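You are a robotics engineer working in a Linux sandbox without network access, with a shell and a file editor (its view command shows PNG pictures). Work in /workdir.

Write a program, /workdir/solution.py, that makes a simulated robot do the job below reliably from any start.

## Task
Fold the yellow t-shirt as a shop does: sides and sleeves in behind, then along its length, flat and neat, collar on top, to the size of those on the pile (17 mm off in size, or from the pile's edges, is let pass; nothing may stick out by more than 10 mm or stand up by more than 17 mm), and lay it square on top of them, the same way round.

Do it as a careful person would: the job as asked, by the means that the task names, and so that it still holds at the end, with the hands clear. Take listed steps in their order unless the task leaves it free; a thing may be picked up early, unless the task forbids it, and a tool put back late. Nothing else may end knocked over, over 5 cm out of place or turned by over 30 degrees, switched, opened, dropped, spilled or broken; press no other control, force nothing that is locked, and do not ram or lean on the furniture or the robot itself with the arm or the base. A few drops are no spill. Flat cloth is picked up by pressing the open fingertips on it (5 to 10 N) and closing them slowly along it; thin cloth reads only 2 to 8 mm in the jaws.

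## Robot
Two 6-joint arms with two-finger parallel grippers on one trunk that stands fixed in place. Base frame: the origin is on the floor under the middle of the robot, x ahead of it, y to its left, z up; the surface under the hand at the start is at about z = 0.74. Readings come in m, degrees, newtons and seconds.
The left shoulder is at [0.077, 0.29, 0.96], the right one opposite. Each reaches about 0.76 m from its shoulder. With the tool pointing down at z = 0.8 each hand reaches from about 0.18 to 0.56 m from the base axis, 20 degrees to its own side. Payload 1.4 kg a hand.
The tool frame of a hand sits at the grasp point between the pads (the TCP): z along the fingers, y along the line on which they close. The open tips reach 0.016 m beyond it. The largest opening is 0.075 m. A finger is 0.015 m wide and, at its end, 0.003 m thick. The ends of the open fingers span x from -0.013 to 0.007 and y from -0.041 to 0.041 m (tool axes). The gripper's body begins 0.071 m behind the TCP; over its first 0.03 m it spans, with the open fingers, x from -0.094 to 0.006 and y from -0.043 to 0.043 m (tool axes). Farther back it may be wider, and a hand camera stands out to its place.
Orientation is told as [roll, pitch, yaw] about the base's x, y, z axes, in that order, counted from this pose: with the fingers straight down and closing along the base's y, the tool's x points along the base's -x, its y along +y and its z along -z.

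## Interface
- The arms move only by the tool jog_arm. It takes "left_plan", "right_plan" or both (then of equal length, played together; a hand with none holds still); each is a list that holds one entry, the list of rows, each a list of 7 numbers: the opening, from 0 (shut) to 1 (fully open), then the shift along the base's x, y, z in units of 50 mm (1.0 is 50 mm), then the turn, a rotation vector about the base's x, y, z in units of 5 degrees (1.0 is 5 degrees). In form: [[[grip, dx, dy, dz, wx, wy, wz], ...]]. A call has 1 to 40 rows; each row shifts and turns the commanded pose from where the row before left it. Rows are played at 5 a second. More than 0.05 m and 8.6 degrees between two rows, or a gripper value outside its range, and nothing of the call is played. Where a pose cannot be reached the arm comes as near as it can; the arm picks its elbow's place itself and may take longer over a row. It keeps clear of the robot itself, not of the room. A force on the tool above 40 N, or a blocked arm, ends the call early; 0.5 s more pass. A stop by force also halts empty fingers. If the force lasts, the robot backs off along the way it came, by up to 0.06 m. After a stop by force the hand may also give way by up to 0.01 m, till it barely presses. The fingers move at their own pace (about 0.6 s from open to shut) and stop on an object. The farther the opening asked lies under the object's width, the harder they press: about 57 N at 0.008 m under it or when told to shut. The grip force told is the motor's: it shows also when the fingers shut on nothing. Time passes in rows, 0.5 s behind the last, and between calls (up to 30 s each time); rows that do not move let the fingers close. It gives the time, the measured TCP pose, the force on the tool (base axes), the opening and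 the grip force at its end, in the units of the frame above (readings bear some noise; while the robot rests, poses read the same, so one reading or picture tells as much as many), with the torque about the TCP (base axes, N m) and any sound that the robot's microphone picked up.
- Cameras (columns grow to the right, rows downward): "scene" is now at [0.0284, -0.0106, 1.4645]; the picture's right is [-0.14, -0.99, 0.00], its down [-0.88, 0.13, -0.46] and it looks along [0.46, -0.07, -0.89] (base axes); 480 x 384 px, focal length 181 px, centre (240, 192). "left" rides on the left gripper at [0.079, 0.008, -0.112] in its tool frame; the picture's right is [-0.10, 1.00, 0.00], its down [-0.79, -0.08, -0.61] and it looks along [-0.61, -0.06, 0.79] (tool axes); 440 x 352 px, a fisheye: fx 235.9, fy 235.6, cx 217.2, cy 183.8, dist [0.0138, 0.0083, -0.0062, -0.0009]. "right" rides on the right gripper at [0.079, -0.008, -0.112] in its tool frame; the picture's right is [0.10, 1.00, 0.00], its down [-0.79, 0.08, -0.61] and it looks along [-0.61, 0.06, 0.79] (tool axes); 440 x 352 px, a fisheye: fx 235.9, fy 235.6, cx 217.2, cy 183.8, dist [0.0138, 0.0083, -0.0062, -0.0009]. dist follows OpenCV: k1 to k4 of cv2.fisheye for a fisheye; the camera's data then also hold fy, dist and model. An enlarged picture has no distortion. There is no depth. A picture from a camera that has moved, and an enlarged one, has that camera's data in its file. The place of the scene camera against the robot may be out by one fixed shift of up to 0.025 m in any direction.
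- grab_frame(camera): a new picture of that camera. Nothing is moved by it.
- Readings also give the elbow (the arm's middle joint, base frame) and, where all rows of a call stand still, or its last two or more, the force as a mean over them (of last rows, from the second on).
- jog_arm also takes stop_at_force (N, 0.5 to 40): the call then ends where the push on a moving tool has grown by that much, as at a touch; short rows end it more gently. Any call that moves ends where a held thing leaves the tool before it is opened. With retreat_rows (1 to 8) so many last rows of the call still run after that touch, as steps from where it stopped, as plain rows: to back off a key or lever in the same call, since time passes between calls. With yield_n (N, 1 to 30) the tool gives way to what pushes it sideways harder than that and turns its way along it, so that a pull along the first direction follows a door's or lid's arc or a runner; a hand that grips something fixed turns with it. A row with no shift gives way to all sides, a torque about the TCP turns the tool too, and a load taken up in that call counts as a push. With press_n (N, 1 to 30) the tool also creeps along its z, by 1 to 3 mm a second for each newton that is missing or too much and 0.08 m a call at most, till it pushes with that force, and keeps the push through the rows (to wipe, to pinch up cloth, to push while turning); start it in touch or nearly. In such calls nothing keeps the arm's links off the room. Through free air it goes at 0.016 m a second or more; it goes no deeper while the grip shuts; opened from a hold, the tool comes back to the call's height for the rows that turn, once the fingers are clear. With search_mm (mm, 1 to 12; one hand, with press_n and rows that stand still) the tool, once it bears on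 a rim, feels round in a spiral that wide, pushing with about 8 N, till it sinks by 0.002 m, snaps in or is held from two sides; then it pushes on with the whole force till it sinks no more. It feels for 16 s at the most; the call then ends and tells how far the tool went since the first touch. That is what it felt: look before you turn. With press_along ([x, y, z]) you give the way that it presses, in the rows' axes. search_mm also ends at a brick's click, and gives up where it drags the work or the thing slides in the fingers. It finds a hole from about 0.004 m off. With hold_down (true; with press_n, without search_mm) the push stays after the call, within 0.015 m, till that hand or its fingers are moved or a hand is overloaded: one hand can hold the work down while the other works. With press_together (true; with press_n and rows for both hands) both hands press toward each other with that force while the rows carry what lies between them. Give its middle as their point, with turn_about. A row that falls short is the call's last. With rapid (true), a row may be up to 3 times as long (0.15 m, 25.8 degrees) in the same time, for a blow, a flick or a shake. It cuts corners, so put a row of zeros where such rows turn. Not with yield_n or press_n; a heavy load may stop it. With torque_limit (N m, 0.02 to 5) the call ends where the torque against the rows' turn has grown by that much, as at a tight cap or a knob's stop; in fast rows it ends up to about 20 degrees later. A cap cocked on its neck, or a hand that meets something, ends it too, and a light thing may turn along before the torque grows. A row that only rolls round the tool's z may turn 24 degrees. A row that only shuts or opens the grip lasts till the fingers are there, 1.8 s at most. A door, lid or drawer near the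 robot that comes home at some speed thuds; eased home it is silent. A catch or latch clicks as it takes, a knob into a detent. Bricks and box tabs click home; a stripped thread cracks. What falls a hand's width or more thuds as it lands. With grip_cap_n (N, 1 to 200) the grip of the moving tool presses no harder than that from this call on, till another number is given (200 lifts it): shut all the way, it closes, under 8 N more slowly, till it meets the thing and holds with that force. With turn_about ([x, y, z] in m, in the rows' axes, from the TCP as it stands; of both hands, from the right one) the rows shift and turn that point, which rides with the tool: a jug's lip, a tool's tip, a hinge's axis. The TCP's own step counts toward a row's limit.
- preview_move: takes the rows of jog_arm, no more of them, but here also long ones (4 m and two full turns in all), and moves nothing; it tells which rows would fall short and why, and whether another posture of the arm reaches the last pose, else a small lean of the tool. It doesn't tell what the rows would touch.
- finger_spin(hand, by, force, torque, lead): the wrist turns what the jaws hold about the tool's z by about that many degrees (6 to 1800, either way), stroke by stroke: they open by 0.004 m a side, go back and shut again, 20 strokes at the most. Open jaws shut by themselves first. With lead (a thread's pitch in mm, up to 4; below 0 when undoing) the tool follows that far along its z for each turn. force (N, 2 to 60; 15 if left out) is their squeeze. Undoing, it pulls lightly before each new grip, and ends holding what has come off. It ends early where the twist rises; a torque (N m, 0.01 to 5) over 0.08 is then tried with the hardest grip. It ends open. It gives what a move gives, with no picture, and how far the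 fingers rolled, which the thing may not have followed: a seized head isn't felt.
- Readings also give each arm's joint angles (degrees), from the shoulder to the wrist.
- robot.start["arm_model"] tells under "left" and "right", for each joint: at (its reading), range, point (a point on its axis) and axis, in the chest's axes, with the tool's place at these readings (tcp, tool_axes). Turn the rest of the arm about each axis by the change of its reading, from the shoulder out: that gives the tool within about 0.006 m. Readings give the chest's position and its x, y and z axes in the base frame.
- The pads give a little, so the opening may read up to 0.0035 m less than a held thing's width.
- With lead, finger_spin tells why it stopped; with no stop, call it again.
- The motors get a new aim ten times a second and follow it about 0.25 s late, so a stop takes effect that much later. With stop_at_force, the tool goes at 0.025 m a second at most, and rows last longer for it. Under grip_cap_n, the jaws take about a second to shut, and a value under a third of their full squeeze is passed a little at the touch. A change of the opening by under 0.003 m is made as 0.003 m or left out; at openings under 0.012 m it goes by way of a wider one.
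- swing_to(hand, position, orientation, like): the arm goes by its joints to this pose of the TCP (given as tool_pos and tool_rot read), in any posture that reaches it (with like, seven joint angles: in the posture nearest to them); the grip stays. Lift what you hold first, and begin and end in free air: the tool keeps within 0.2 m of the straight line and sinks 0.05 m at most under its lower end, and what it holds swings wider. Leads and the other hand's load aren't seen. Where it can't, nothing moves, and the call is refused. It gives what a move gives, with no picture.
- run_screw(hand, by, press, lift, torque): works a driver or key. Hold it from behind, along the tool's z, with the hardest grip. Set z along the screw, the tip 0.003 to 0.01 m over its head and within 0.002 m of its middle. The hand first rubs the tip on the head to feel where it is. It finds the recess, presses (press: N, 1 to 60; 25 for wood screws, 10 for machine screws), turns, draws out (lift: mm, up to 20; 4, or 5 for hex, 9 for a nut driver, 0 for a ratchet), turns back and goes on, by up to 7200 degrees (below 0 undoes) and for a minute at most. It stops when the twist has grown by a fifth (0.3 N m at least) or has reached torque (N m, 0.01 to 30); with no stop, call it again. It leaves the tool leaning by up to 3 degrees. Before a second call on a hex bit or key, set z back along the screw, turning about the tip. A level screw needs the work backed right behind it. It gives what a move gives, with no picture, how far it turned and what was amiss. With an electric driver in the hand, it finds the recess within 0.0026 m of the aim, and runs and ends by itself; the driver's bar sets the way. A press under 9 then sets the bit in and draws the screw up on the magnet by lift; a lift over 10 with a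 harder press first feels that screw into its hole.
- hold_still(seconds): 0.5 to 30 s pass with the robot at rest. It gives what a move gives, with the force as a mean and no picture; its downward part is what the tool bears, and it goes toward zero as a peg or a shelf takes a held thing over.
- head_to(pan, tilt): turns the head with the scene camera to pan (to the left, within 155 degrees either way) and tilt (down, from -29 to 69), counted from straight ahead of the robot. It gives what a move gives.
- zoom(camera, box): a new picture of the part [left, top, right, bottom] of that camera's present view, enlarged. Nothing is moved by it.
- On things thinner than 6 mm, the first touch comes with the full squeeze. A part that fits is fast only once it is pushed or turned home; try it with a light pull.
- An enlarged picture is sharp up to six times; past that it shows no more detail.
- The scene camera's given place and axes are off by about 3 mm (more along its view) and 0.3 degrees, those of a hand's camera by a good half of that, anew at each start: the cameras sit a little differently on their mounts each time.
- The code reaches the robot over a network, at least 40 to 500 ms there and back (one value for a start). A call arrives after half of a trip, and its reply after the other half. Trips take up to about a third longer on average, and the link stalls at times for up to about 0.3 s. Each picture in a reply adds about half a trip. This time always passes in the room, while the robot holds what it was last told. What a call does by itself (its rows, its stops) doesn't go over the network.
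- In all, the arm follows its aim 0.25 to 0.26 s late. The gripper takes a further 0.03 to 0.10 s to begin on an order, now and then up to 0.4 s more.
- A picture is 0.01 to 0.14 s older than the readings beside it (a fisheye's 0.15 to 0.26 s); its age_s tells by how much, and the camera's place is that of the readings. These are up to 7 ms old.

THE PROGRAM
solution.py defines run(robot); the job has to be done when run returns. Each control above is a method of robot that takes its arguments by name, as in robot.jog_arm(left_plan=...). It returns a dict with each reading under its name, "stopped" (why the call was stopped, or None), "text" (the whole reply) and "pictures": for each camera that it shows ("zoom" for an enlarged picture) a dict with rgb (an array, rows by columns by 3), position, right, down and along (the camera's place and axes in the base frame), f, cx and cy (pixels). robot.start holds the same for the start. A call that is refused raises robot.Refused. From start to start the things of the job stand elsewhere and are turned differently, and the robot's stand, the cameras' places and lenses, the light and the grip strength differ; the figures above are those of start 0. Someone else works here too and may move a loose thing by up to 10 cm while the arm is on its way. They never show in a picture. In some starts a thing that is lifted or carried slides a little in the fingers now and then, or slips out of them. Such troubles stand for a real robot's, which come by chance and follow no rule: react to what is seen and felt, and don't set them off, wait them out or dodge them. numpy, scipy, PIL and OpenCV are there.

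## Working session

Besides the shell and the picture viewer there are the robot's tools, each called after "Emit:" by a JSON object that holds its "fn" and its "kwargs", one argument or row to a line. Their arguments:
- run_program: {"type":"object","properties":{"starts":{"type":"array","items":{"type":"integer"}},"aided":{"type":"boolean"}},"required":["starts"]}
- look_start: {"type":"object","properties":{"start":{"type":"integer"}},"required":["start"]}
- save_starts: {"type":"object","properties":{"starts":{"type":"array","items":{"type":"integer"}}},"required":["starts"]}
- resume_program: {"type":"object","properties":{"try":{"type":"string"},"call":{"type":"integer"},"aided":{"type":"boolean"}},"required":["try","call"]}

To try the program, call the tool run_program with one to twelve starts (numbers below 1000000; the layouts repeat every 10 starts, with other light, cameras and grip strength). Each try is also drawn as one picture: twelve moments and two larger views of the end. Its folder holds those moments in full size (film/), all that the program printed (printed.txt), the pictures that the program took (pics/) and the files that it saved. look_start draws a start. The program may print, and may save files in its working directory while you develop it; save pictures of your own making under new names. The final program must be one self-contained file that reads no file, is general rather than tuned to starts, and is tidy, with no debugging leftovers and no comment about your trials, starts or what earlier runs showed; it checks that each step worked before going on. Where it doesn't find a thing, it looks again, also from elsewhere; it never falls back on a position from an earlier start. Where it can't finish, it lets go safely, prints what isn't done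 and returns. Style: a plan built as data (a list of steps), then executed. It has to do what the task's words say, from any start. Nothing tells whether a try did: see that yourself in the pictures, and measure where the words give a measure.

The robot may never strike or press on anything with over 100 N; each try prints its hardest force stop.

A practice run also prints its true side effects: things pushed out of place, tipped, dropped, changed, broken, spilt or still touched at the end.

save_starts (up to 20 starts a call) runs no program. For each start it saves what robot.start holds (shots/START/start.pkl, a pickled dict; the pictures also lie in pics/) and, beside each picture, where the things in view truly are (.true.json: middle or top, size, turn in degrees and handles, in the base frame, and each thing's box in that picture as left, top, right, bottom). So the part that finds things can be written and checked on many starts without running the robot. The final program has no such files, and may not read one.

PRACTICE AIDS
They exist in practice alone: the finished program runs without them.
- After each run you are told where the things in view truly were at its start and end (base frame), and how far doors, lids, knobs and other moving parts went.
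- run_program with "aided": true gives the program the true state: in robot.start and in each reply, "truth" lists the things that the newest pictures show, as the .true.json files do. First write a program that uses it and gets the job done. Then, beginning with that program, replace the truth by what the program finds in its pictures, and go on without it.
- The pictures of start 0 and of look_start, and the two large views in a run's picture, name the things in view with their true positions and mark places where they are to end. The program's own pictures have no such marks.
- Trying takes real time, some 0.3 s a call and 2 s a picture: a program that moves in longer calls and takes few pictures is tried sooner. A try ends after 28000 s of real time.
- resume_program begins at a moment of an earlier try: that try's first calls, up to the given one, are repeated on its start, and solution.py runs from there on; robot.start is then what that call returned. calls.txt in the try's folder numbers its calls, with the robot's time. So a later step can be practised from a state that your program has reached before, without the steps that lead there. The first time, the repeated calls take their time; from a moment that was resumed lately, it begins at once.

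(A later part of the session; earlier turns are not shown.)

View /workdir/dev/m.png

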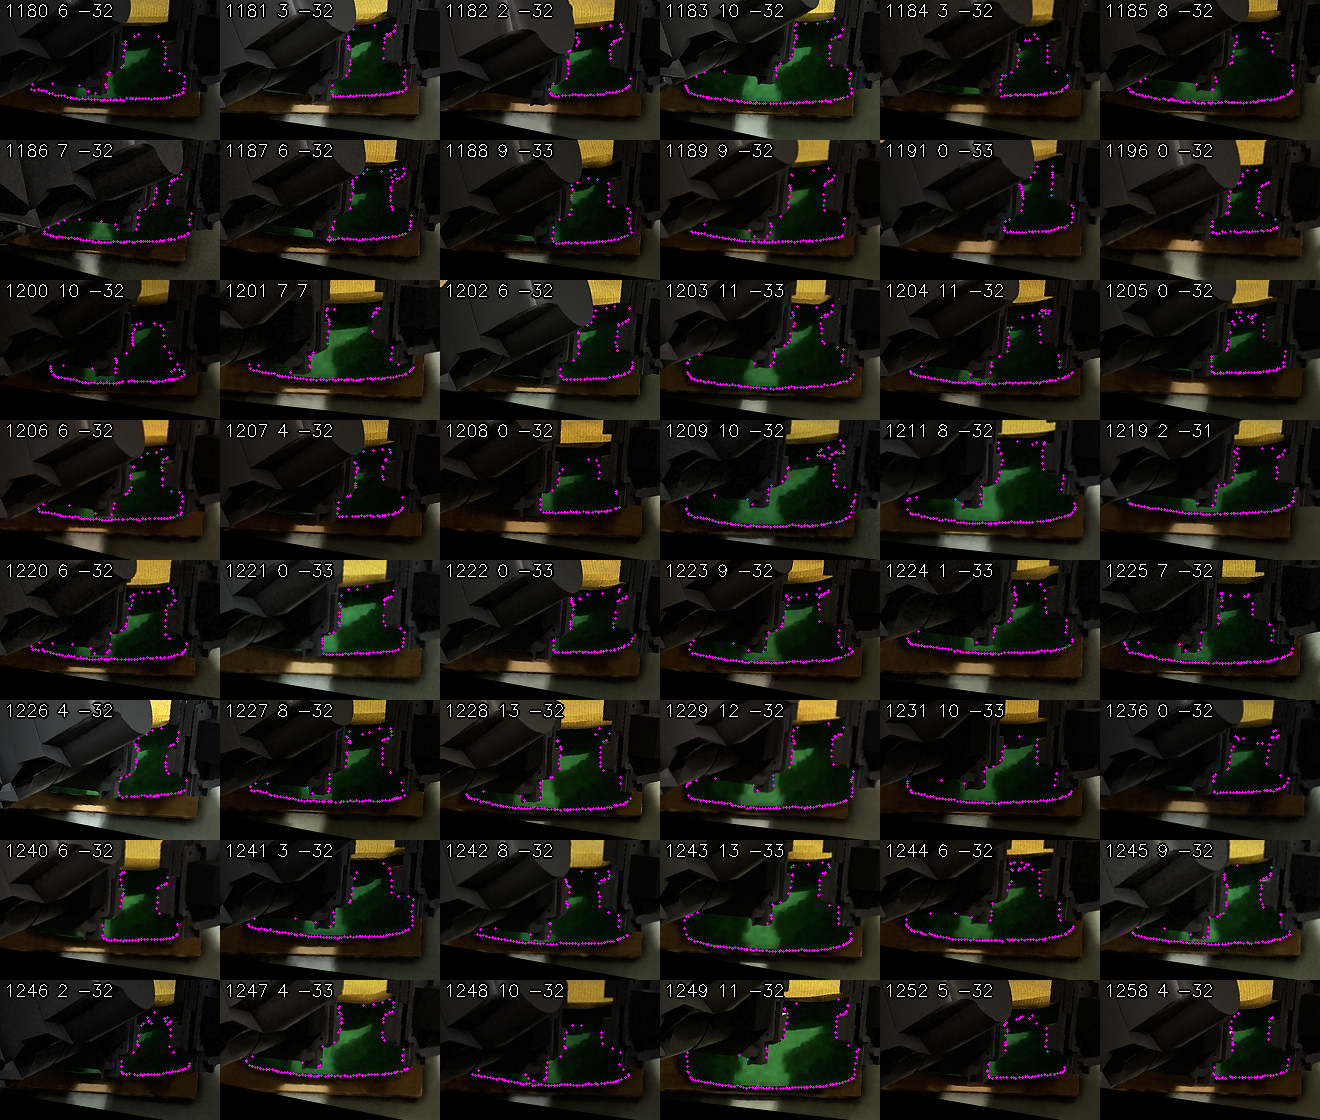

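```bash
cd /workdir; wc -l dev/parts/*.py; cat dev/parts/f_job.py
```

```text
   57 dev/parts/a_head.py
  167 dev/parts/b_arm.py
  224 dev/parts/c_see.py
   84 dev/parts/d_cal.py
  121 dev/parts/e_body.py
  528 dev/parts/f_job.py
 1181 total
# ---------------------------------------------------------------------------------------------
# The pile's board

PILE_TOP = TABLE + 0.045                        # level of the pile's outline
LAID_TOP = PILE_TOP + 0.028                     # the same with the yellow shirt on it
BOARD_HALF = 0.105                              # from its middle to the fingers that push it
BOARD_LEEWAY = np.array([0.025, 0.025, 12])     # how near to a goal (x, y, heading) the board is to come
TIGHTEST_BEND = 3.7                             # radians a metre, for the board pushed by one hand


def pushed(board, way, bend):
    """Where a board (x, y, heading) comes to when it is pushed some way to its left, along an arc."""
    twist = np.degrees(way * bend)
    return board + np.r_[way * np.sinc(twist / 360) * unit(board[2] + twist / 2 + 90), twist]


def lever_for(bend):
    """How far from the middle of its edge the board has to be pushed to run along an arc of that bend."""
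    return np.clip(0.0121 * bend + 0.00048 * bend ** 3, -0.065, 0.065)


def first_push(board, goal, trespass):
    """Way and bend of the first of the fewest pushes that bring a board to a goal, with no stop that trespasses."""
    def misses(pushes):
        stops = [board]
        for way, bend in pushes.reshape(-1, 2):
            stops.append(pushed(stops[-1], way, bend))
        effort = pushes * np.resize([1.5, 0.04], len(pushes))
        return np.r_[effort, (stops[-1] - goal) / BOARD_LEEWAY, [trespass(stop) / 0.01 for stop in stops[1:-1]]]

    for count in 1, 2, 3:
        limits = np.tile([0.6, TIGHTEST_BEND], count)
        fits = [least_squares(misses, np.ravel(guess), bounds=(-limits, limits), x_scale=limits)
                for guess in product([(0.1, 0), (-0.1, 0)], repeat=count)]
        best = min(fits, key=lambda fit: fit.cost)
        if np.abs(best.fun[2 * count:]).max() < 0.6:
            break
    pushes = best.x.reshape(-1, 2)
    way, bend = next((push for push in pushes if abs(push[0]) > 0.025), pushes[np.abs(pushes[:, 0]).argmax()])
    return way / 2 if abs(way) > 0.26 else way, bend


# ---------------------------------------------------------------------------------------------
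# The job

# Side folds
HEM_GRIP = 0.022, 0.036             # how far inside the hem and the side it is taken
SLEEVE_GRIP = 0.346, 0.197          # u and v; the cuff beyond that spot folds back
WIDTH_ALLOWANCE = -0.012, 0.002     # on the pile's width, at the hem (which spreads later) and at the shoulder

# Length fold
SHOULDER_GRIP = 0.402, 0.03         # u, and how far inside the side crease
SHOULDER_SPLAY = 40                 # between the shirt's axis and the line along which the jaws close
ABOVE_HEM = 0.406                   # the u that comes to lie over the hem
ARC_HEIGHT = 0.34                   # of the hands' way, against its length
DRAW_IN = 0.017                     # how far the hands draw together on it, so that the sleeves swing in
LEAN_OUT = 16                       # how far they lean apart meanwhile, to keep clear of each other

# Laying
FOLD_GRIP = 0.03, 0.028             # how far inside the fold and the side the packet is taken
FOLD_BITE = 0.02                    # how far the fold then reaches beyond the fingertips
STEER = 1.3                         # the hands' turn to the left, against the trailing end's drift to the right
STEERED_WAY = 0.032                 # the last part of the pull, which is steered by sight

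# The way out of the cloth: distance, height, and the part of the hand's roll that is left
WAY_OUT = [(0, 0, 1)] * 3 + [(0.012, 0, 0.9), (0.024, 0.003, 0.7), (0.034, 0.015, 0.5), (0.038, 0.06, 0.3)]


class Grip(NamedTuple):
    """A pinch: the inner finger stays near its spot while the outer one closes in from a heading."""
    spot: np.ndarray
    outwards: float
    yaw: float
    gap: float
    pitch: float = 0.0
    dip: float = 0.0        # how far the jaws tilt, so that the outer finger stands lower
    push: float = 6.0

    def pose(self, gap, z):
        out, up = max(gap / 2, 0.002) * unit(self.dip)
        roll = -self.dip * np.sign(wrapped(self.outwards - self.yaw))
        return Pose(*self.spot + out * unit(self.outwards), z + up, self.yaw, self.pitch, roll, gap, self.push)

    def firmer(self):
        return self._replace(spot=self.spot - 0.004 * unit(self.outwards), gap=self.gap + 0.008, push=self.push + 1)


class Job:
    """What is known of the shirt and the pile, and what can be done with them."""

    def __init__(self, robot):
        self.body = Body(robot)
        self.shirt = self.pile = None
        self.hoped = None           # the shirt as it will be if the fold that is under way comes off
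        self.home = None            # the pile's (x, y, heading) before it was first pushed
        self.slant = 0.0            # how far the pushing fingers turn the board beyond what is meant
        self.seat = None            # how far along and across the laid shirt lies off the pile's middle
        self.strokes = 0
        self.laid = self.patted = False

    # Looking

    def look_at_shirt(self):
        shirts = [shirt for shirt in (self.hoped, self.shirt) if shirt]
        _, outline = self.body.survey(yellow, TABLE + (0.003, 0.006, 0.009, 0.018)[len(shirts[0].creases)])
        likelier = min(shirts, key=lambda shirt: abs(len(shirt.samples()) * 1e-4 - outline.area))
        self.shirt, _ = likelier.placed(outline, 30 if "end" in likelier.creases else 60).fitted(outline)
        self.hoped = None
        return self.shirt

    def follow_shirt(self, heading):
        """See by its free half how the shirt has shifted under the hands."""
        _, outline = self.body.close_up(yellow, self.shirt.outline.level, self.shirt.samples())
        shirt = self.shirt.followed(outline, heading)
        if norm(shirt.middle - self.shirt.middle) > 0.035:
            raise Trouble("the shirt has been moved")
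        self.shirt = shirt
        return shirt

    def look_at_pile(self):
        """Once the shirt hides the pile, the first look tells how it sits, and later ones where both have gone."""
        _, outline = self.body.survey(*((deep_yellow, LAID_TOP) if self.laid else (green, PILE_TOP)))
        creases = {"left": (0.09, 0.09), "right": (0.09, 0.09), "end": (MIDDLE, MIDDLE)}
        guess = Shirt(np.zeros(2), self.pile.axis if self.pile else 0.0, creases)
        top, _ = guess.placed(outline, 30 if self.laid else 80).fitted(outline)
        if not self.laid:
            self.pile = top
        elif self.seat is None:
            self.shirt, self.seat = top, axes(self.pile.axis) @ (top.middle - self.pile.middle)
        else:
            self.pile = replace(top, centre=top.centre - self.seat @ axes(top.axis))
        return self.pile

    def drift(self):
        """How far the trailing end of the packet that the hands are pulling lies left of the pile's middle line."""
        pile = self.pile
        reach = np.vstack([pile.samples(), pile.samples() + 0.08 * unit(pile.axis)])
        _, outline = self.body.close_up(deep_yellow, LAID_TOP, reach)
< truncated lines 197-312 >
... int(max(norm((b - a)[:2]) / 0.025, abs(b - a)[2] / 6.5)))[1:])
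        level = TABLE + (0.012 if "end" in start.creases else 0.003)
        paths = {}
        for hand, (u, v, first, last, pitch) in holds.items():
            spoke = start.at(u, v + start.across(u)) - start.middle
            spots = [state[:2] + (1 + stretch * min(k / 2, 1)) * spoke @ axes(state[2])
                     for k, state in enumerate(states)]
            yaws = np.linspace(last + share * (first - last), last, len(states))
            paths[hand] = [Pose(*spot, level, yaw, pitch, push=3.0) for spot, yaw in zip(spots, yaws)]
        self.rub(paths)
        self.shirt = replace(start, heading=start.heading + twist, centre=start.centre + middle - start.middle)
        self.look_at_shirt()

    def smooth(self):
        """Stroke out a ruck, along the side that has become the shorter."""
        shirt = self.shirt
        u, v = shirt.local(shirt.outline.points).T
        sides = {sign: u[np.abs(sign * v - 0.12) < 0.02] for sign in (1, -1)}
        sign = min(sides, key=lambda sign: np.ptp(sides[sign]) if len(sides[sign]) else 0)
        paths = {}
        for hand, u in ("left", 0.345), ("right", 0.085):
            pose = Pose(*shirt.at(u, 0.11 * sign), TABLE + 0.003, -60 * HANDS[hand], push=3.0)
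            paths[hand] = [pose, *between(pose, pose.moved(0.025 * HANDS[hand] * unit(shirt.heading)), 6)]
        self.rub(paths)
        self.strokes += 1
        self.look_at_shirt()

    def fold_side(self, side):
        """Fold a side with its sleeve over onto the back; the right hand takes the hem, the left the sleeve."""
        shirt, sign = self.shirt, HANDS[side]
        outwards = shirt.heading + 90 * sign
        hem = shirt.at(HEM_GRIP[0], sign * (BODY_HALF - HEM_GRIP[1]))
        hem = shirt.outline.inset(shirt.outline.inset(hem, shirt.heading + 180, HEM_GRIP[0]), outwards, HEM_GRIP[1])
        sleeve = shirt.at(SLEEVE_GRIP[0], sign * SLEEVE_GRIP[1])
        held = self.pinch({"right": Grip(hem, outwards, shirt.heading, gap=0.045),
                           "left": Grip(sleeve, outwards, shirt.heading - 180, gap=0.047, dip=2)}, TABLE + 0.002)
        shirt, crease = self.follow_shirt(outwards + 180), self.crease()
        for other in shirt.creases.values():
            crease += np.clip(crease - other, -0.008, 0.008)
        self.hoped = replace(shirt, creases={**shirt.creases, side: crease})
        inwards = shirt.heading - sign * (90 - heading_of([SHOULDER, crease[1] - crease[0]]))
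        paths = {}
        for hand, slack, thickness in ("right", -0.0036, 0.004), ("left", 0.016, 0.008):
            u, v = shirt.local(held[hand].xy)
            travel = 2 * (sign * v - self.hoped.half_width(side, u)) - slack
            end = held[hand].moved(travel * unit(inwards)).but(z=TABLE + 0.014 + thickness * len(self.hoped.creases))
            paths[hand] = arc(held[hand], end, 0.4 * travel, 12)
        self.carry(paths)
        self.let_go({hand: inwards for hand in held})
        self.look_at_shirt()

    def fold_length(self):
        """Fold the shoulders, which lie towards the robot, over to the hem; the collar comes to lie on top."""
        shirt = self.shirt
        grips, (u, inset) = {}, SHOULDER_GRIP
        for hand, side in ("left", "right"), ("right", "left"):
            sign = HANDS[hand]
            spot = shirt.at(u, HANDS[side] * (shirt.half_width(side, u) - inset))
            outwards = shirt.axis - sign * SHOULDER_SPLAY
            grips[hand] = Grip(shirt.outline.inset(spot, shirt.axis - 90 * sign, inset), outwards,
                               wrapped(outwards + 90 * sign), gap=0.052, pitch=34, dip=7)
        held = self.pinch(grips, TABLE + 0.007)
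        shirt = self.follow_shirt(shirt.axis - 180)
        axis, crease = shirt.axis - 180.7, (shirt.hem + ABOVE_HEM) / 2
        creases = {"left": shirt.creases["right"], "right": shirt.creases["left"], "end": (crease, crease)}
        self.hoped = replace(shirt, heading=shirt.heading - 180, creases=creases)
        paths = {}
        for hand, pose in held.items():
            sign = HANDS[hand]
            apart = sign * unit(axis + 90)
            travel = 2 * (shirt.at(crease, shirt.across(crease)) - pose.xy) @ unit(axis)
            end = pose.moved(travel * unit(axis) + 0.008 * apart)
            end = end.but(z=TABLE + 0.022, yaw=axis - sign * (90 - SHOULDER_SPLAY), roll=-8 * sign)
            over = arc(pose.moved(up=0.015), end, ARC_HEIGHT * travel, 22, skew=0.25)
            paths[hand] = [pose.moved(up=0.008)] + [
                each.moved(-DRAW_IN * part ** 2 * apart).but(pitch=each.pitch + LEAN_OUT * part)
                for each, part in zip(over, np.sin(np.linspace(0, np.pi, len(over) + 1)[1:]))]
        self.carry(paths)
        self.let_go({hand: axis + sign * SHOULDER_SPLAY for hand, sign in HANDS.items()})
        self.look_at_shirt()

    def push_pile(self, goal=None):
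        """Push the pile's board by a long edge with the open right hand, along an arc towards a goal."""
        pile = self.look_at_pile()
        board = np.r_[pile.middle, pile.axis]
        home = board if self.home is None else self.home

        def trespass(stop):
            """How far the board would stand nearer the table's end than at first, or too near the shirt."""
            return max(0, home[1] - stop[1], 0 if self.laid else 0.31 - norm(stop[:2] - self.shirt.middle))

        way, bend = first_push(board, self.station(goal), trespass)
        side = np.sign(way)

        def fingers(part, clear=0.0):
            *middle, heading = pushed(board, part * way, bend)
            xy = middle + np.array([lever_for(bend), -side * (BOARD_HALF + clear)]) @ axes(heading)
            pose = Pose(*xy, TABLE + 0.004, heading - 90 * side - self.slant, pitch=-2, gap=0.06)
            return self.body.arms["right"].level(pose, 2 if self.laid else 20)

        before = fingers(0, 0.041)
        self.body.hover({"right": before}, pile.outline, 0.1)
        self.home = home
        path = [fingers(part ** 1.3) for part in np.linspace(0, 1, 4 + int(abs(way) / 0.011))]
        self.body.move({"right": [*(before.moved(up=up) for up in (0.03, 0.015, 0.007, 0.003, 0)),
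                                  *between(before, path[0], 7), *path, path[-1],
                                  fingers(1, 0.032), fingers(1, 0.039).moved(up=0.1)]})
        self.pile = replace(pile, heading=pile.heading + np.degrees(way * bend))
        gone = norm(self.look_at_pile().middle - pile.middle)
        if gone > 0.06:
            self.slant += 0.7 * np.clip(self.pile.axis - pile.axis - np.degrees(side * gone * bend), -4, 4)

    def lay_on_pile(self):
        """Pull the packet by its fold up over the pile's far edge, and steer it along until it lies square on top."""
        pile, shirt = self.look_at_pile(), self.look_at_shirt()
        grips, outwards = {}, shirt.axis + 180
        for hand, sign in HANDS.items():
            u = shirt.end(sign * 0.07) + FOLD_GRIP[0]
            spot = shirt.at(u, sign * (shirt.half_width(hand, u) - FOLD_GRIP[1]))
            spot = shirt.outline.inset(spot, outwards, FOLD_GRIP[0])
            spot = shirt.outline.inset(spot, shirt.axis + 90 * sign, FOLD_GRIP[1])
            grips[hand] = Grip(spot, outwards, shirt.axis - 90 * sign, gap=0.05, pitch=32, dip=6)
        held = self.pinch(grips, TABLE + 0.004)

        def holding(hand, short, height, steer=0.0):
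            """A hand's pose at a height over the pile, while the packet is still short of its place."""
            sign, heading = HANDS[hand], pile.axis + steer
            across = (held[hand].xy - shirt.middle) @ unit(shirt.axis + 90) + 0.004 * sign
            xy = pile.middle + (short + FOLD_BITE - shirt.length / 2) * unit(pile.axis) + across * unit(heading + 90)
            return Pose(*xy, PILE_TOP + height, heading - 90 * sign, grips[hand].pitch, sign * (32 - 60 * short))

        paths = {}
        for hand, pose in held.items():
            rim = holding(hand, pile.length - FOLD_BITE, 0.082)
            raised = pose.towards(rim, 0.4).but(z=rim.z - 0.02)
            paths[hand] = [pose.moved(up=0.01), *between(pose.moved(up=0.02), raised, 4), *between(raised, rim, 3),
                           *between(rim, holding(hand, STEERED_WAY, 0.06, STEER), 16)]
        self.carry(paths)
        self.laid = True
        steer = np.clip(STEER - heading_of([0.09, self.drift()]), -9, 9)
        self.carry({hand: between(self.body.pose(hand), holding(hand, 0, 0.046, steer), 5) for hand in HANDS})
        self.let_go({hand: pile.axis + 180 for hand in HANDS}, gap=0.038)
        self.look_at_pile()

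    def pat(self, spots):
        """Pat the laid shirt with shut hands, at pairs of spots (along, across) from its middle."""
        shirt = self.shirt
        poses = {hand: [Pose(*shirt.middle + np.array([along, sign * across]) @ axes(shirt.axis), PILE_TOP + 0.022,
                             shirt.axis - 90 * sign, pitch=36) for along, across in spots]
                 for hand, sign in HANDS.items()}
        self.body.hover({hand: poses[hand][0] for hand in HANDS}, shirt.outline, 0.06)
        self.seat = None
        self.body.move({hand: [pose.moved(up=up).but(push=0 if up else 3.0) for pose in poses[hand]
                               for up in (0.04, 0.025, 0.01, 0, 0, 0.01, 0.04)] for hand in HANDS})
        self.patted = True
        self.look_at_pile()

    # Checks: each tells what is still to be done, if anything, and raises an Impasse for what cannot be mended

    def not_found(self):
        if not (self.shirt and self.pile):
            return "the shirt and the pile are not both found"
        if max(self.shirt.misfit(), self.pile.misfit()) > 0.005:
            return "the shirt or the pile does not look as it should"

    def not_slid(self, goal=None, **_):
        middle, heading = self.berth(goal)
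        if norm(self.shirt.middle - middle) > 0.025 or abs(self.shirt.axis - heading) > 8:
            return "the shirt does not lie where it is needed"

    def not_smooth(self):
        if self.shirt.misfit() > 0.0035 + 0.0007 * self.strokes:
            return "the shirt is rucked"

    def side_not_folded(self, side):
        if side not in self.shirt.creases:
            return f"the {side} side is not folded"
        if np.abs(self.shirt.creases[side] - self.crease()).max() > 0.025 or self.shirt.misfit() > 0.004:
            raise Impasse(f"the {side} side is folded askew")

    def length_not_folded(self):
        if "end" not in self.shirt.creases:
            return "the shirt is not folded along its length"
        if abs(self.shirt.length - self.pile.length) > 0.025 or self.shirt.misfit() > 0.005:
            raise Impasse("the shirt is folded askew along its length")

    def not_pushed(self, goal=None):
        station, (shift, twist) = self.station(goal), (0.027, 12) if goal else (0.031, 17)
        if station is not None:
            if norm(self.pile.middle - station[:2]) > shift or abs(self.pile.axis - station[2]) > twist:
                return "the pile does not stand where it should"

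    def not_laid(self):
        if not self.laid:
            return "the shirt is not on the pile"
        if np.abs(self.seat).max() > 0.017 or abs(self.shirt.axis - self.pile.axis) > 10:
            raise Impasse("the shirt does not lie square on the pile")

    def not_patted(self, **_):
        if not self.patted:
            return "the shirt is not patted flat"
        if max(abs(self.shirt.length - self.pile.length), abs(self.shirt.width - self.pile.width)) > 0.017:
            raise Impasse("the shirt is not of the pile's size")
        return self.not_laid()


# ---------------------------------------------------------------------------------------------
# The plan

class Step(NamedTuple):
    what: str
    action: Callable
    fault: Callable
    settings: dict = {}


PACKET_HOLDS = {"left": (0.305, 0.065, -82, -82, 33), "right": (0.305, -0.065, 84, 84, 32)}
PUT_BACK = Step("push the pile back into its place", Job.push_pile, Job.not_pushed)
PLAN = [
    Step("find the shirt and the pile", Job.find_things, Job.not_found),
    Step("turn the shirt across the table", Job.slide, Job.not_slid,
         dict(goal=(0.478, 0.07, 90), via=(0.47, 0.12),
              holds={"left": (0.3, 0.11, -55, 35, 0), "right": (0.09, -0.1, -30, 60, 0)})),
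    Step("smooth the shirt", Job.smooth, Job.not_smooth),
    Step("fold the near side in", Job.fold_side, Job.side_not_folded, dict(side="left")),
    Step("draw the shirt nearer", Job.slide, Job.not_slid,
         dict(goal=(0.314, 0.06, 90), holds={"left": (0.405, 0.03, -90, -90, 0), "right": (0.04, 0.05, 90, 90, 0)})),
    Step("fold the far side in", Job.fold_side, Job.side_not_folded, dict(side="right")),
    Step("turn the collar towards the robot", Job.slide, Job.not_slid,
         dict(goal=(0.455, 0.0, 180), via=(0.4, 0.05), stretch=0.015,
              holds={"left": (0.41, 0, -115, -80, 20), "right": (0.055, 0, 0, 70, 0)})),
    Step("fold the shoulders over to the hem", Job.fold_length, Job.length_not_folded),
    Step("make room for the pile", Job.slide, Job.not_slid,
         dict(goal=(0.685, 0.005, 10), stretch=0.07, holds=PACKET_HOLDS)),
    Step("push the pile in front of the shirt", Job.push_pile, Job.not_pushed, dict(goal=(0.39, -0.056, 10))),
    Step("line the shirt up with the pile", Job.slide, Job.not_slid, dict(stretch=0.07, holds=PACKET_HOLDS)),
    Step("pull the shirt onto the pile", Job.lay_on_pile, Job.not_laid),
    Step("pat the shirt flat", Job.pat, Job.not_patted,
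         dict(spots=[(-0.085, 0.06), (-0.03, 0.058), (0.025, 0.058), (0.07, 0.062)])),
    PUT_BACK,
]
TRIES, TROUBLES = 14, 5      # for each step, at the most


def carry_out(job, step):
    """Do a step until its check finds no fault. Returns the fault that remains, if any."""
    troubles = 0
    try:
        for _ in range(TRIES):
            if troubles == TROUBLES or not step.fault(job, **step.settings):
                break
            try:
                step.action(job, **step.settings)
            except Trouble as trouble:
                troubles += 1
                print(f"While trying to {step.what}: {trouble}.")
                job.recover()
        return step.fault(job, **step.settings)
    except (Trouble, Impasse, job.body.robot.Refused) as trouble:
        return str(trouble)


def run(robot):
    job = Job(robot)
    for number, step in enumerate(PLAN):
        fault = carry_out(job, step)
        if fault:
            with suppress(Trouble):
                job.clear_hands()
            undone = PLAN[number:]
            if step is not PUT_BACK and not carry_out(job, PUT_BACK):
                undone.remove(PUT_BACK)
            print(f"Giving up: {fault}. Not done: {'; '.join(step.what for step in undone)}.")
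            return
    print("The shirt lies folded on the pile.")
```

```bash
cd /workdir; cat dev/parts/a_head.py dev/parts/b_arm.py
```

```text
"""Fold the yellow t-shirt as a shop does and lay it square on the pile.

The shirt is folded on the table. As only one hand reaches the pile, its board is then pushed in front of the
robot, the packet is pulled up onto it with both hands, and the board is pushed back into its place.

Lengths are in metres and angles in degrees, unless a name says otherwise. Headings count from straight ahead
to the left. On a shirt, u runs from the hem to the collar and v to the left of that.
"""
from contextlib import suppress
from dataclasses import dataclass, field, replace
from itertools import product
from typing import Callable, NamedTuple

import cv2
import numpy as np
from numpy.linalg import norm
from scipy.ndimage import map_coordinates
from scipy.optimize import brentq, least_squares
from scipy.spatial.transform import Rotation

TABLE = 0.74
HANDS = {"left": 1, "right": -1}


class Trouble(Exception):
    """A step did not go as it should, but may be tried again."""


class Impasse(Exception):
    """A step did not go as it should, and cannot be mended."""


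def unit(heading):
    return np.array([np.cos(np.radians(heading)), np.sin(np.radians(heading))])


def axes(heading):
    """The directions along a heading and to its left, as rows."""
    return np.array([unit(heading), unit(heading + 90)])


def heading_of(vector):
    return float(np.degrees(np.arctan2(vector[1], vector[0])))


def wrapped(angle):
    return (angle + 180) % 360 - 180


def turn(axis, radians):
    """Rotation matrix about the x, y or z axis."""
    c, s = np.cos(radians), np.sin(radians)
    return np.array({"x": [[1, 0, 0], [0, c, -s], [0, s, c]],
                     "y": [[c, 0, s], [0, 1, 0], [-s, 0, c]],
                     "z": [[c, -s, 0], [s, c, 0], [0, 0, 1]]}[axis])


# ---------------------------------------------------------------------------------------------
# The arms

UPPER_ARM = 0.264
FOREARM = np.array([0.245, 0.0, 0.06])
WRIST = 0.074
TIP_TO_WRIST = np.array([0.044, 0.0, 0.1824])
TIP_TO_TCP = np.array([0.0, 0.0, 0.016])
EASY_STRETCH = 0.506                                    # shoulder to wrist, elbow still bent
EASY_WRIST = np.radians(-7)
EASY_TWIST = np.radians(112)
JOINT_STIFFNESS = np.array([80, 80, 80, 10, 10, 10.0])  # N m per radian
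JOINT_FRICTION = np.radians([0.2, 0.85, 0.55, 0.55, 0.55, 0.45])
FULL_GAP = 0.075


class Pose(NamedTuple):
    """The point between the fingertips, the hand's attitude, the jaw gap and the downward push.

    At yaw 0 the jaws close along y and the hand camera is on the robot's side. Pitch leans the
    wrist towards the camera, about the closing line; roll leans it along that line.
    """
    x: float
    y: float
    z: float
    yaw: float = 0.0
    pitch: float = 0.0
    roll: float = 0.0
    gap: float = 0.0
    push: float = 0.0

    @property
    def xy(self):
        return np.array(self[:2])

    @property
    def attitude(self):
        yaw, pitch, roll = np.radians(self[3:6])
        return turn("z", yaw) @ turn("x", roll) @ turn("y", -pitch)

    def but(self, **changes):
        return self._replace(**changes)

    def moved(self, shift=(0, 0), up=0.0):
        return self._replace(x=self.x + shift[0], y=self.y + shift[1], z=self.z + up)

    def towards(self, other, part):
        return Pose(*(np.array(self) * (1 - part) + np.array(other) * part))


def between(start, end, count):
    """Poses at even steps from just after start to end."""
    return [start.towards(end, (k + 1) / count) for k in range(count)]


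def arc(start, end, height, count, skew=0.0):
    """Poses along half an ellipse from just after start to end; skew lowers its first half and raises its second."""
    return [start.towards(end, (1 - np.cos(a)) / 2).moved(up=height * np.sin(a) * (1 - skew * np.cos(a)))
            for a in np.linspace(0, np.pi, count + 1)[1:]]


class Arm:
    """Kinematics of one arm, and the pose that it was last told to take."""

    def __init__(self, name, readings):
        self.name, self.sign = name, HANDS[name]
        self.shoulder = np.array([0.06, 0.3 * self.sign, 0.96])
        self.origin = np.zeros(2)           # the robot's origin as the scene camera sees it
        self.joint_error = np.zeros(6)      # true joint angles less their readings
        self.leftover = np.zeros(6)         # the tip's shift and turn that these two do not explain
        self.restart(readings)

    @property
    def offset(self):
        return np.r_[self.origin, 0] + self.leftover[:3]

    def forward(self, q):
        """Tip, attitude and Jacobian (shift, then turn) at the joint angles q."""
        a = turn("z", q[0])
        b = a @ turn("y", q[1])
        c = b @ turn("y", q[2])
        d = c @ turn("y", q[3])
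        e = d @ turn("x", q[4])
        attitude = e @ turn("z", q[5])
        points = self.shoulder + np.cumsum(
            [np.zeros(3), 0.02 * a[:, 0], UPPER_ARM * b[:, 2], c @ FOREARM, -WRIST * d[:, 2], np.zeros(3)], axis=0)
        hinges = np.array([a[:, 2], a[:, 1], a[:, 1], a[:, 1], d[:, 0], e[:, 2]])
        tip = points[-1] - attitude @ TIP_TO_WRIST
        return tip, attitude, np.vstack([np.cross(hinges, tip - points).T, hinges.T])

    def inverse(self, tip, attitude):
        """Joint angles for a pose, and how far it strains the arm beyond its easy reach."""
        wrist = tip + attitude @ TIP_TO_WRIST - self.shoulder
        swing = np.arctan2(wrist[1], wrist[0])
        m = turn("z", -swing) @ attitude
        pitch = np.arctan2(m[0, 2], m[2, 2])
        out = np.hypot(wrist[0], wrist[1]) - 0.02 + WRIST * np.sin(pitch)
        up = wrist[2] + WRIST * np.cos(pitch)
        stretch, fore = np.hypot(out, up), norm(FOREARM)
        bend = np.arccos(np.clip((stretch ** 2 - UPPER_ARM ** 2 - fore ** 2) / (2 * UPPER_ARM * fore), -1, 1))
        shoulder = np.arctan2(out, up) - np.arctan2(fore * np.sin(bend), UPPER_ARM + fore * np.cos(bend))
        elbow = bend - np.arctan2(FOREARM[0], FOREARM[2])
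        q = [swing, shoulder, elbow, pitch - shoulder - elbow, -np.arcsin(m[1, 2]), np.arctan2(m[1, 0], m[1, 1])]
        return np.array(q), max(stretch - EASY_STRETCH, 0.1 * (q[3] - EASY_WRIST))

    def reach(self, tip, attitude):
        """Joint angles for a pose; the fingers lean outwards and twist as far as it takes to reach it."""
        swing = turn("z", np.arctan2(*(tip - self.shoulder)[1::-1]))

        def leaning(lean):
            return self.inverse(tip, swing @ turn("y", -lean) @ swing.T @ attitude)

        def strain(lean):
            return leaning(lean)[1]

        for _ in range(6):
            lean = next((lean for lean in np.arange(0, 1.4, 0.05) if strain(lean) <= 0), None)
            if lean is None:
                break
            q, _ = leaning(lean and brentq(strain, lean - 0.05, lean, xtol=1e-4))
            excess = q[5] - np.clip(q[5], -EASY_TWIST, EASY_TWIST)
            if abs(excess) < 0.005:
                return q
            attitude = attitude @ turn("z", -excess)
        raise Trouble(f"the {self.name} hand cannot reach {np.round(tip, 2)}")

    def level(self, pose, limit):
        """A pose pitched on towards a limit until the arm reaches it with no other lean."""
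        for pitch in np.linspace(pose.pitch, limit, 60):
            if self.inverse(np.array(pose[:3]) - self.offset, pose.but(pitch=pitch).attitude)[1] <= 0:
                break
        return pose.but(pitch=pitch)

    def read(self, readings):
        """Tip and attitude as the motors tell them."""
        attitude = Rotation.from_euler("xyz", readings[self.name + "_tool_rot"], degrees=True).as_matrix()
        return np.array(readings[self.name + "_tool_pos"]) - attitude @ TIP_TO_TCP, attitude

    def tip(self, readings):
        """Where the tip truly is, as far as its errors are known."""
        q, _ = self.inverse(*self.read(readings))
        return self.forward(q + self.joint_error)[0] + self.offset

    def restart(self, readings):
        """Take the measured pose as the commanded one, as the robot does after a stop."""
        tip, attitude = self.read(readings)
        self.told = tip + attitude @ TIP_TO_TCP, attitude
        self.q, self.slip = self.inverse(tip, attitude)[0], np.zeros(6)
        yaw, roll, pitch = Rotation.from_matrix(attitude).as_euler("ZXY", degrees=True)
        shut = readings[self.name + "_grasp_force"] > 5
        self.pose = Pose(*self.tip(readings), yaw, -pitch, roll, 0.0 if shut else readings[self.name + "_opening"])

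    def row(self, pose):
        """The jog row to a pose. It aims beyond it by what the soft joints give under friction and push."""
        unturn = Rotation.from_rotvec(-self.leftover[3:]).as_matrix()
        q = self.reach(np.array(pose[:3]) - self.offset, unturn @ pose.attitude) - self.joint_error
        self.slip = np.clip(self.slip + (q - self.q) / np.radians(0.4), -1, 1)
        self.q, self.pose = q, pose
        give = -pose.push * self.forward(q)[2][2] / JOINT_STIFFNESS
        tip, attitude, _ = self.forward(q + JOINT_FRICTION * self.slip + give)
        tcp = tip + attitude @ TIP_TO_TCP
        spin = Rotation.from_matrix(attitude @ self.told[1].T).as_rotvec(degrees=True)
        row = np.r_[np.clip(pose.gap / FULL_GAP, 0, 1), (tcp - self.told[0]) / 0.05, spin / 5]
        self.told = tcp, attitude
        return row
```

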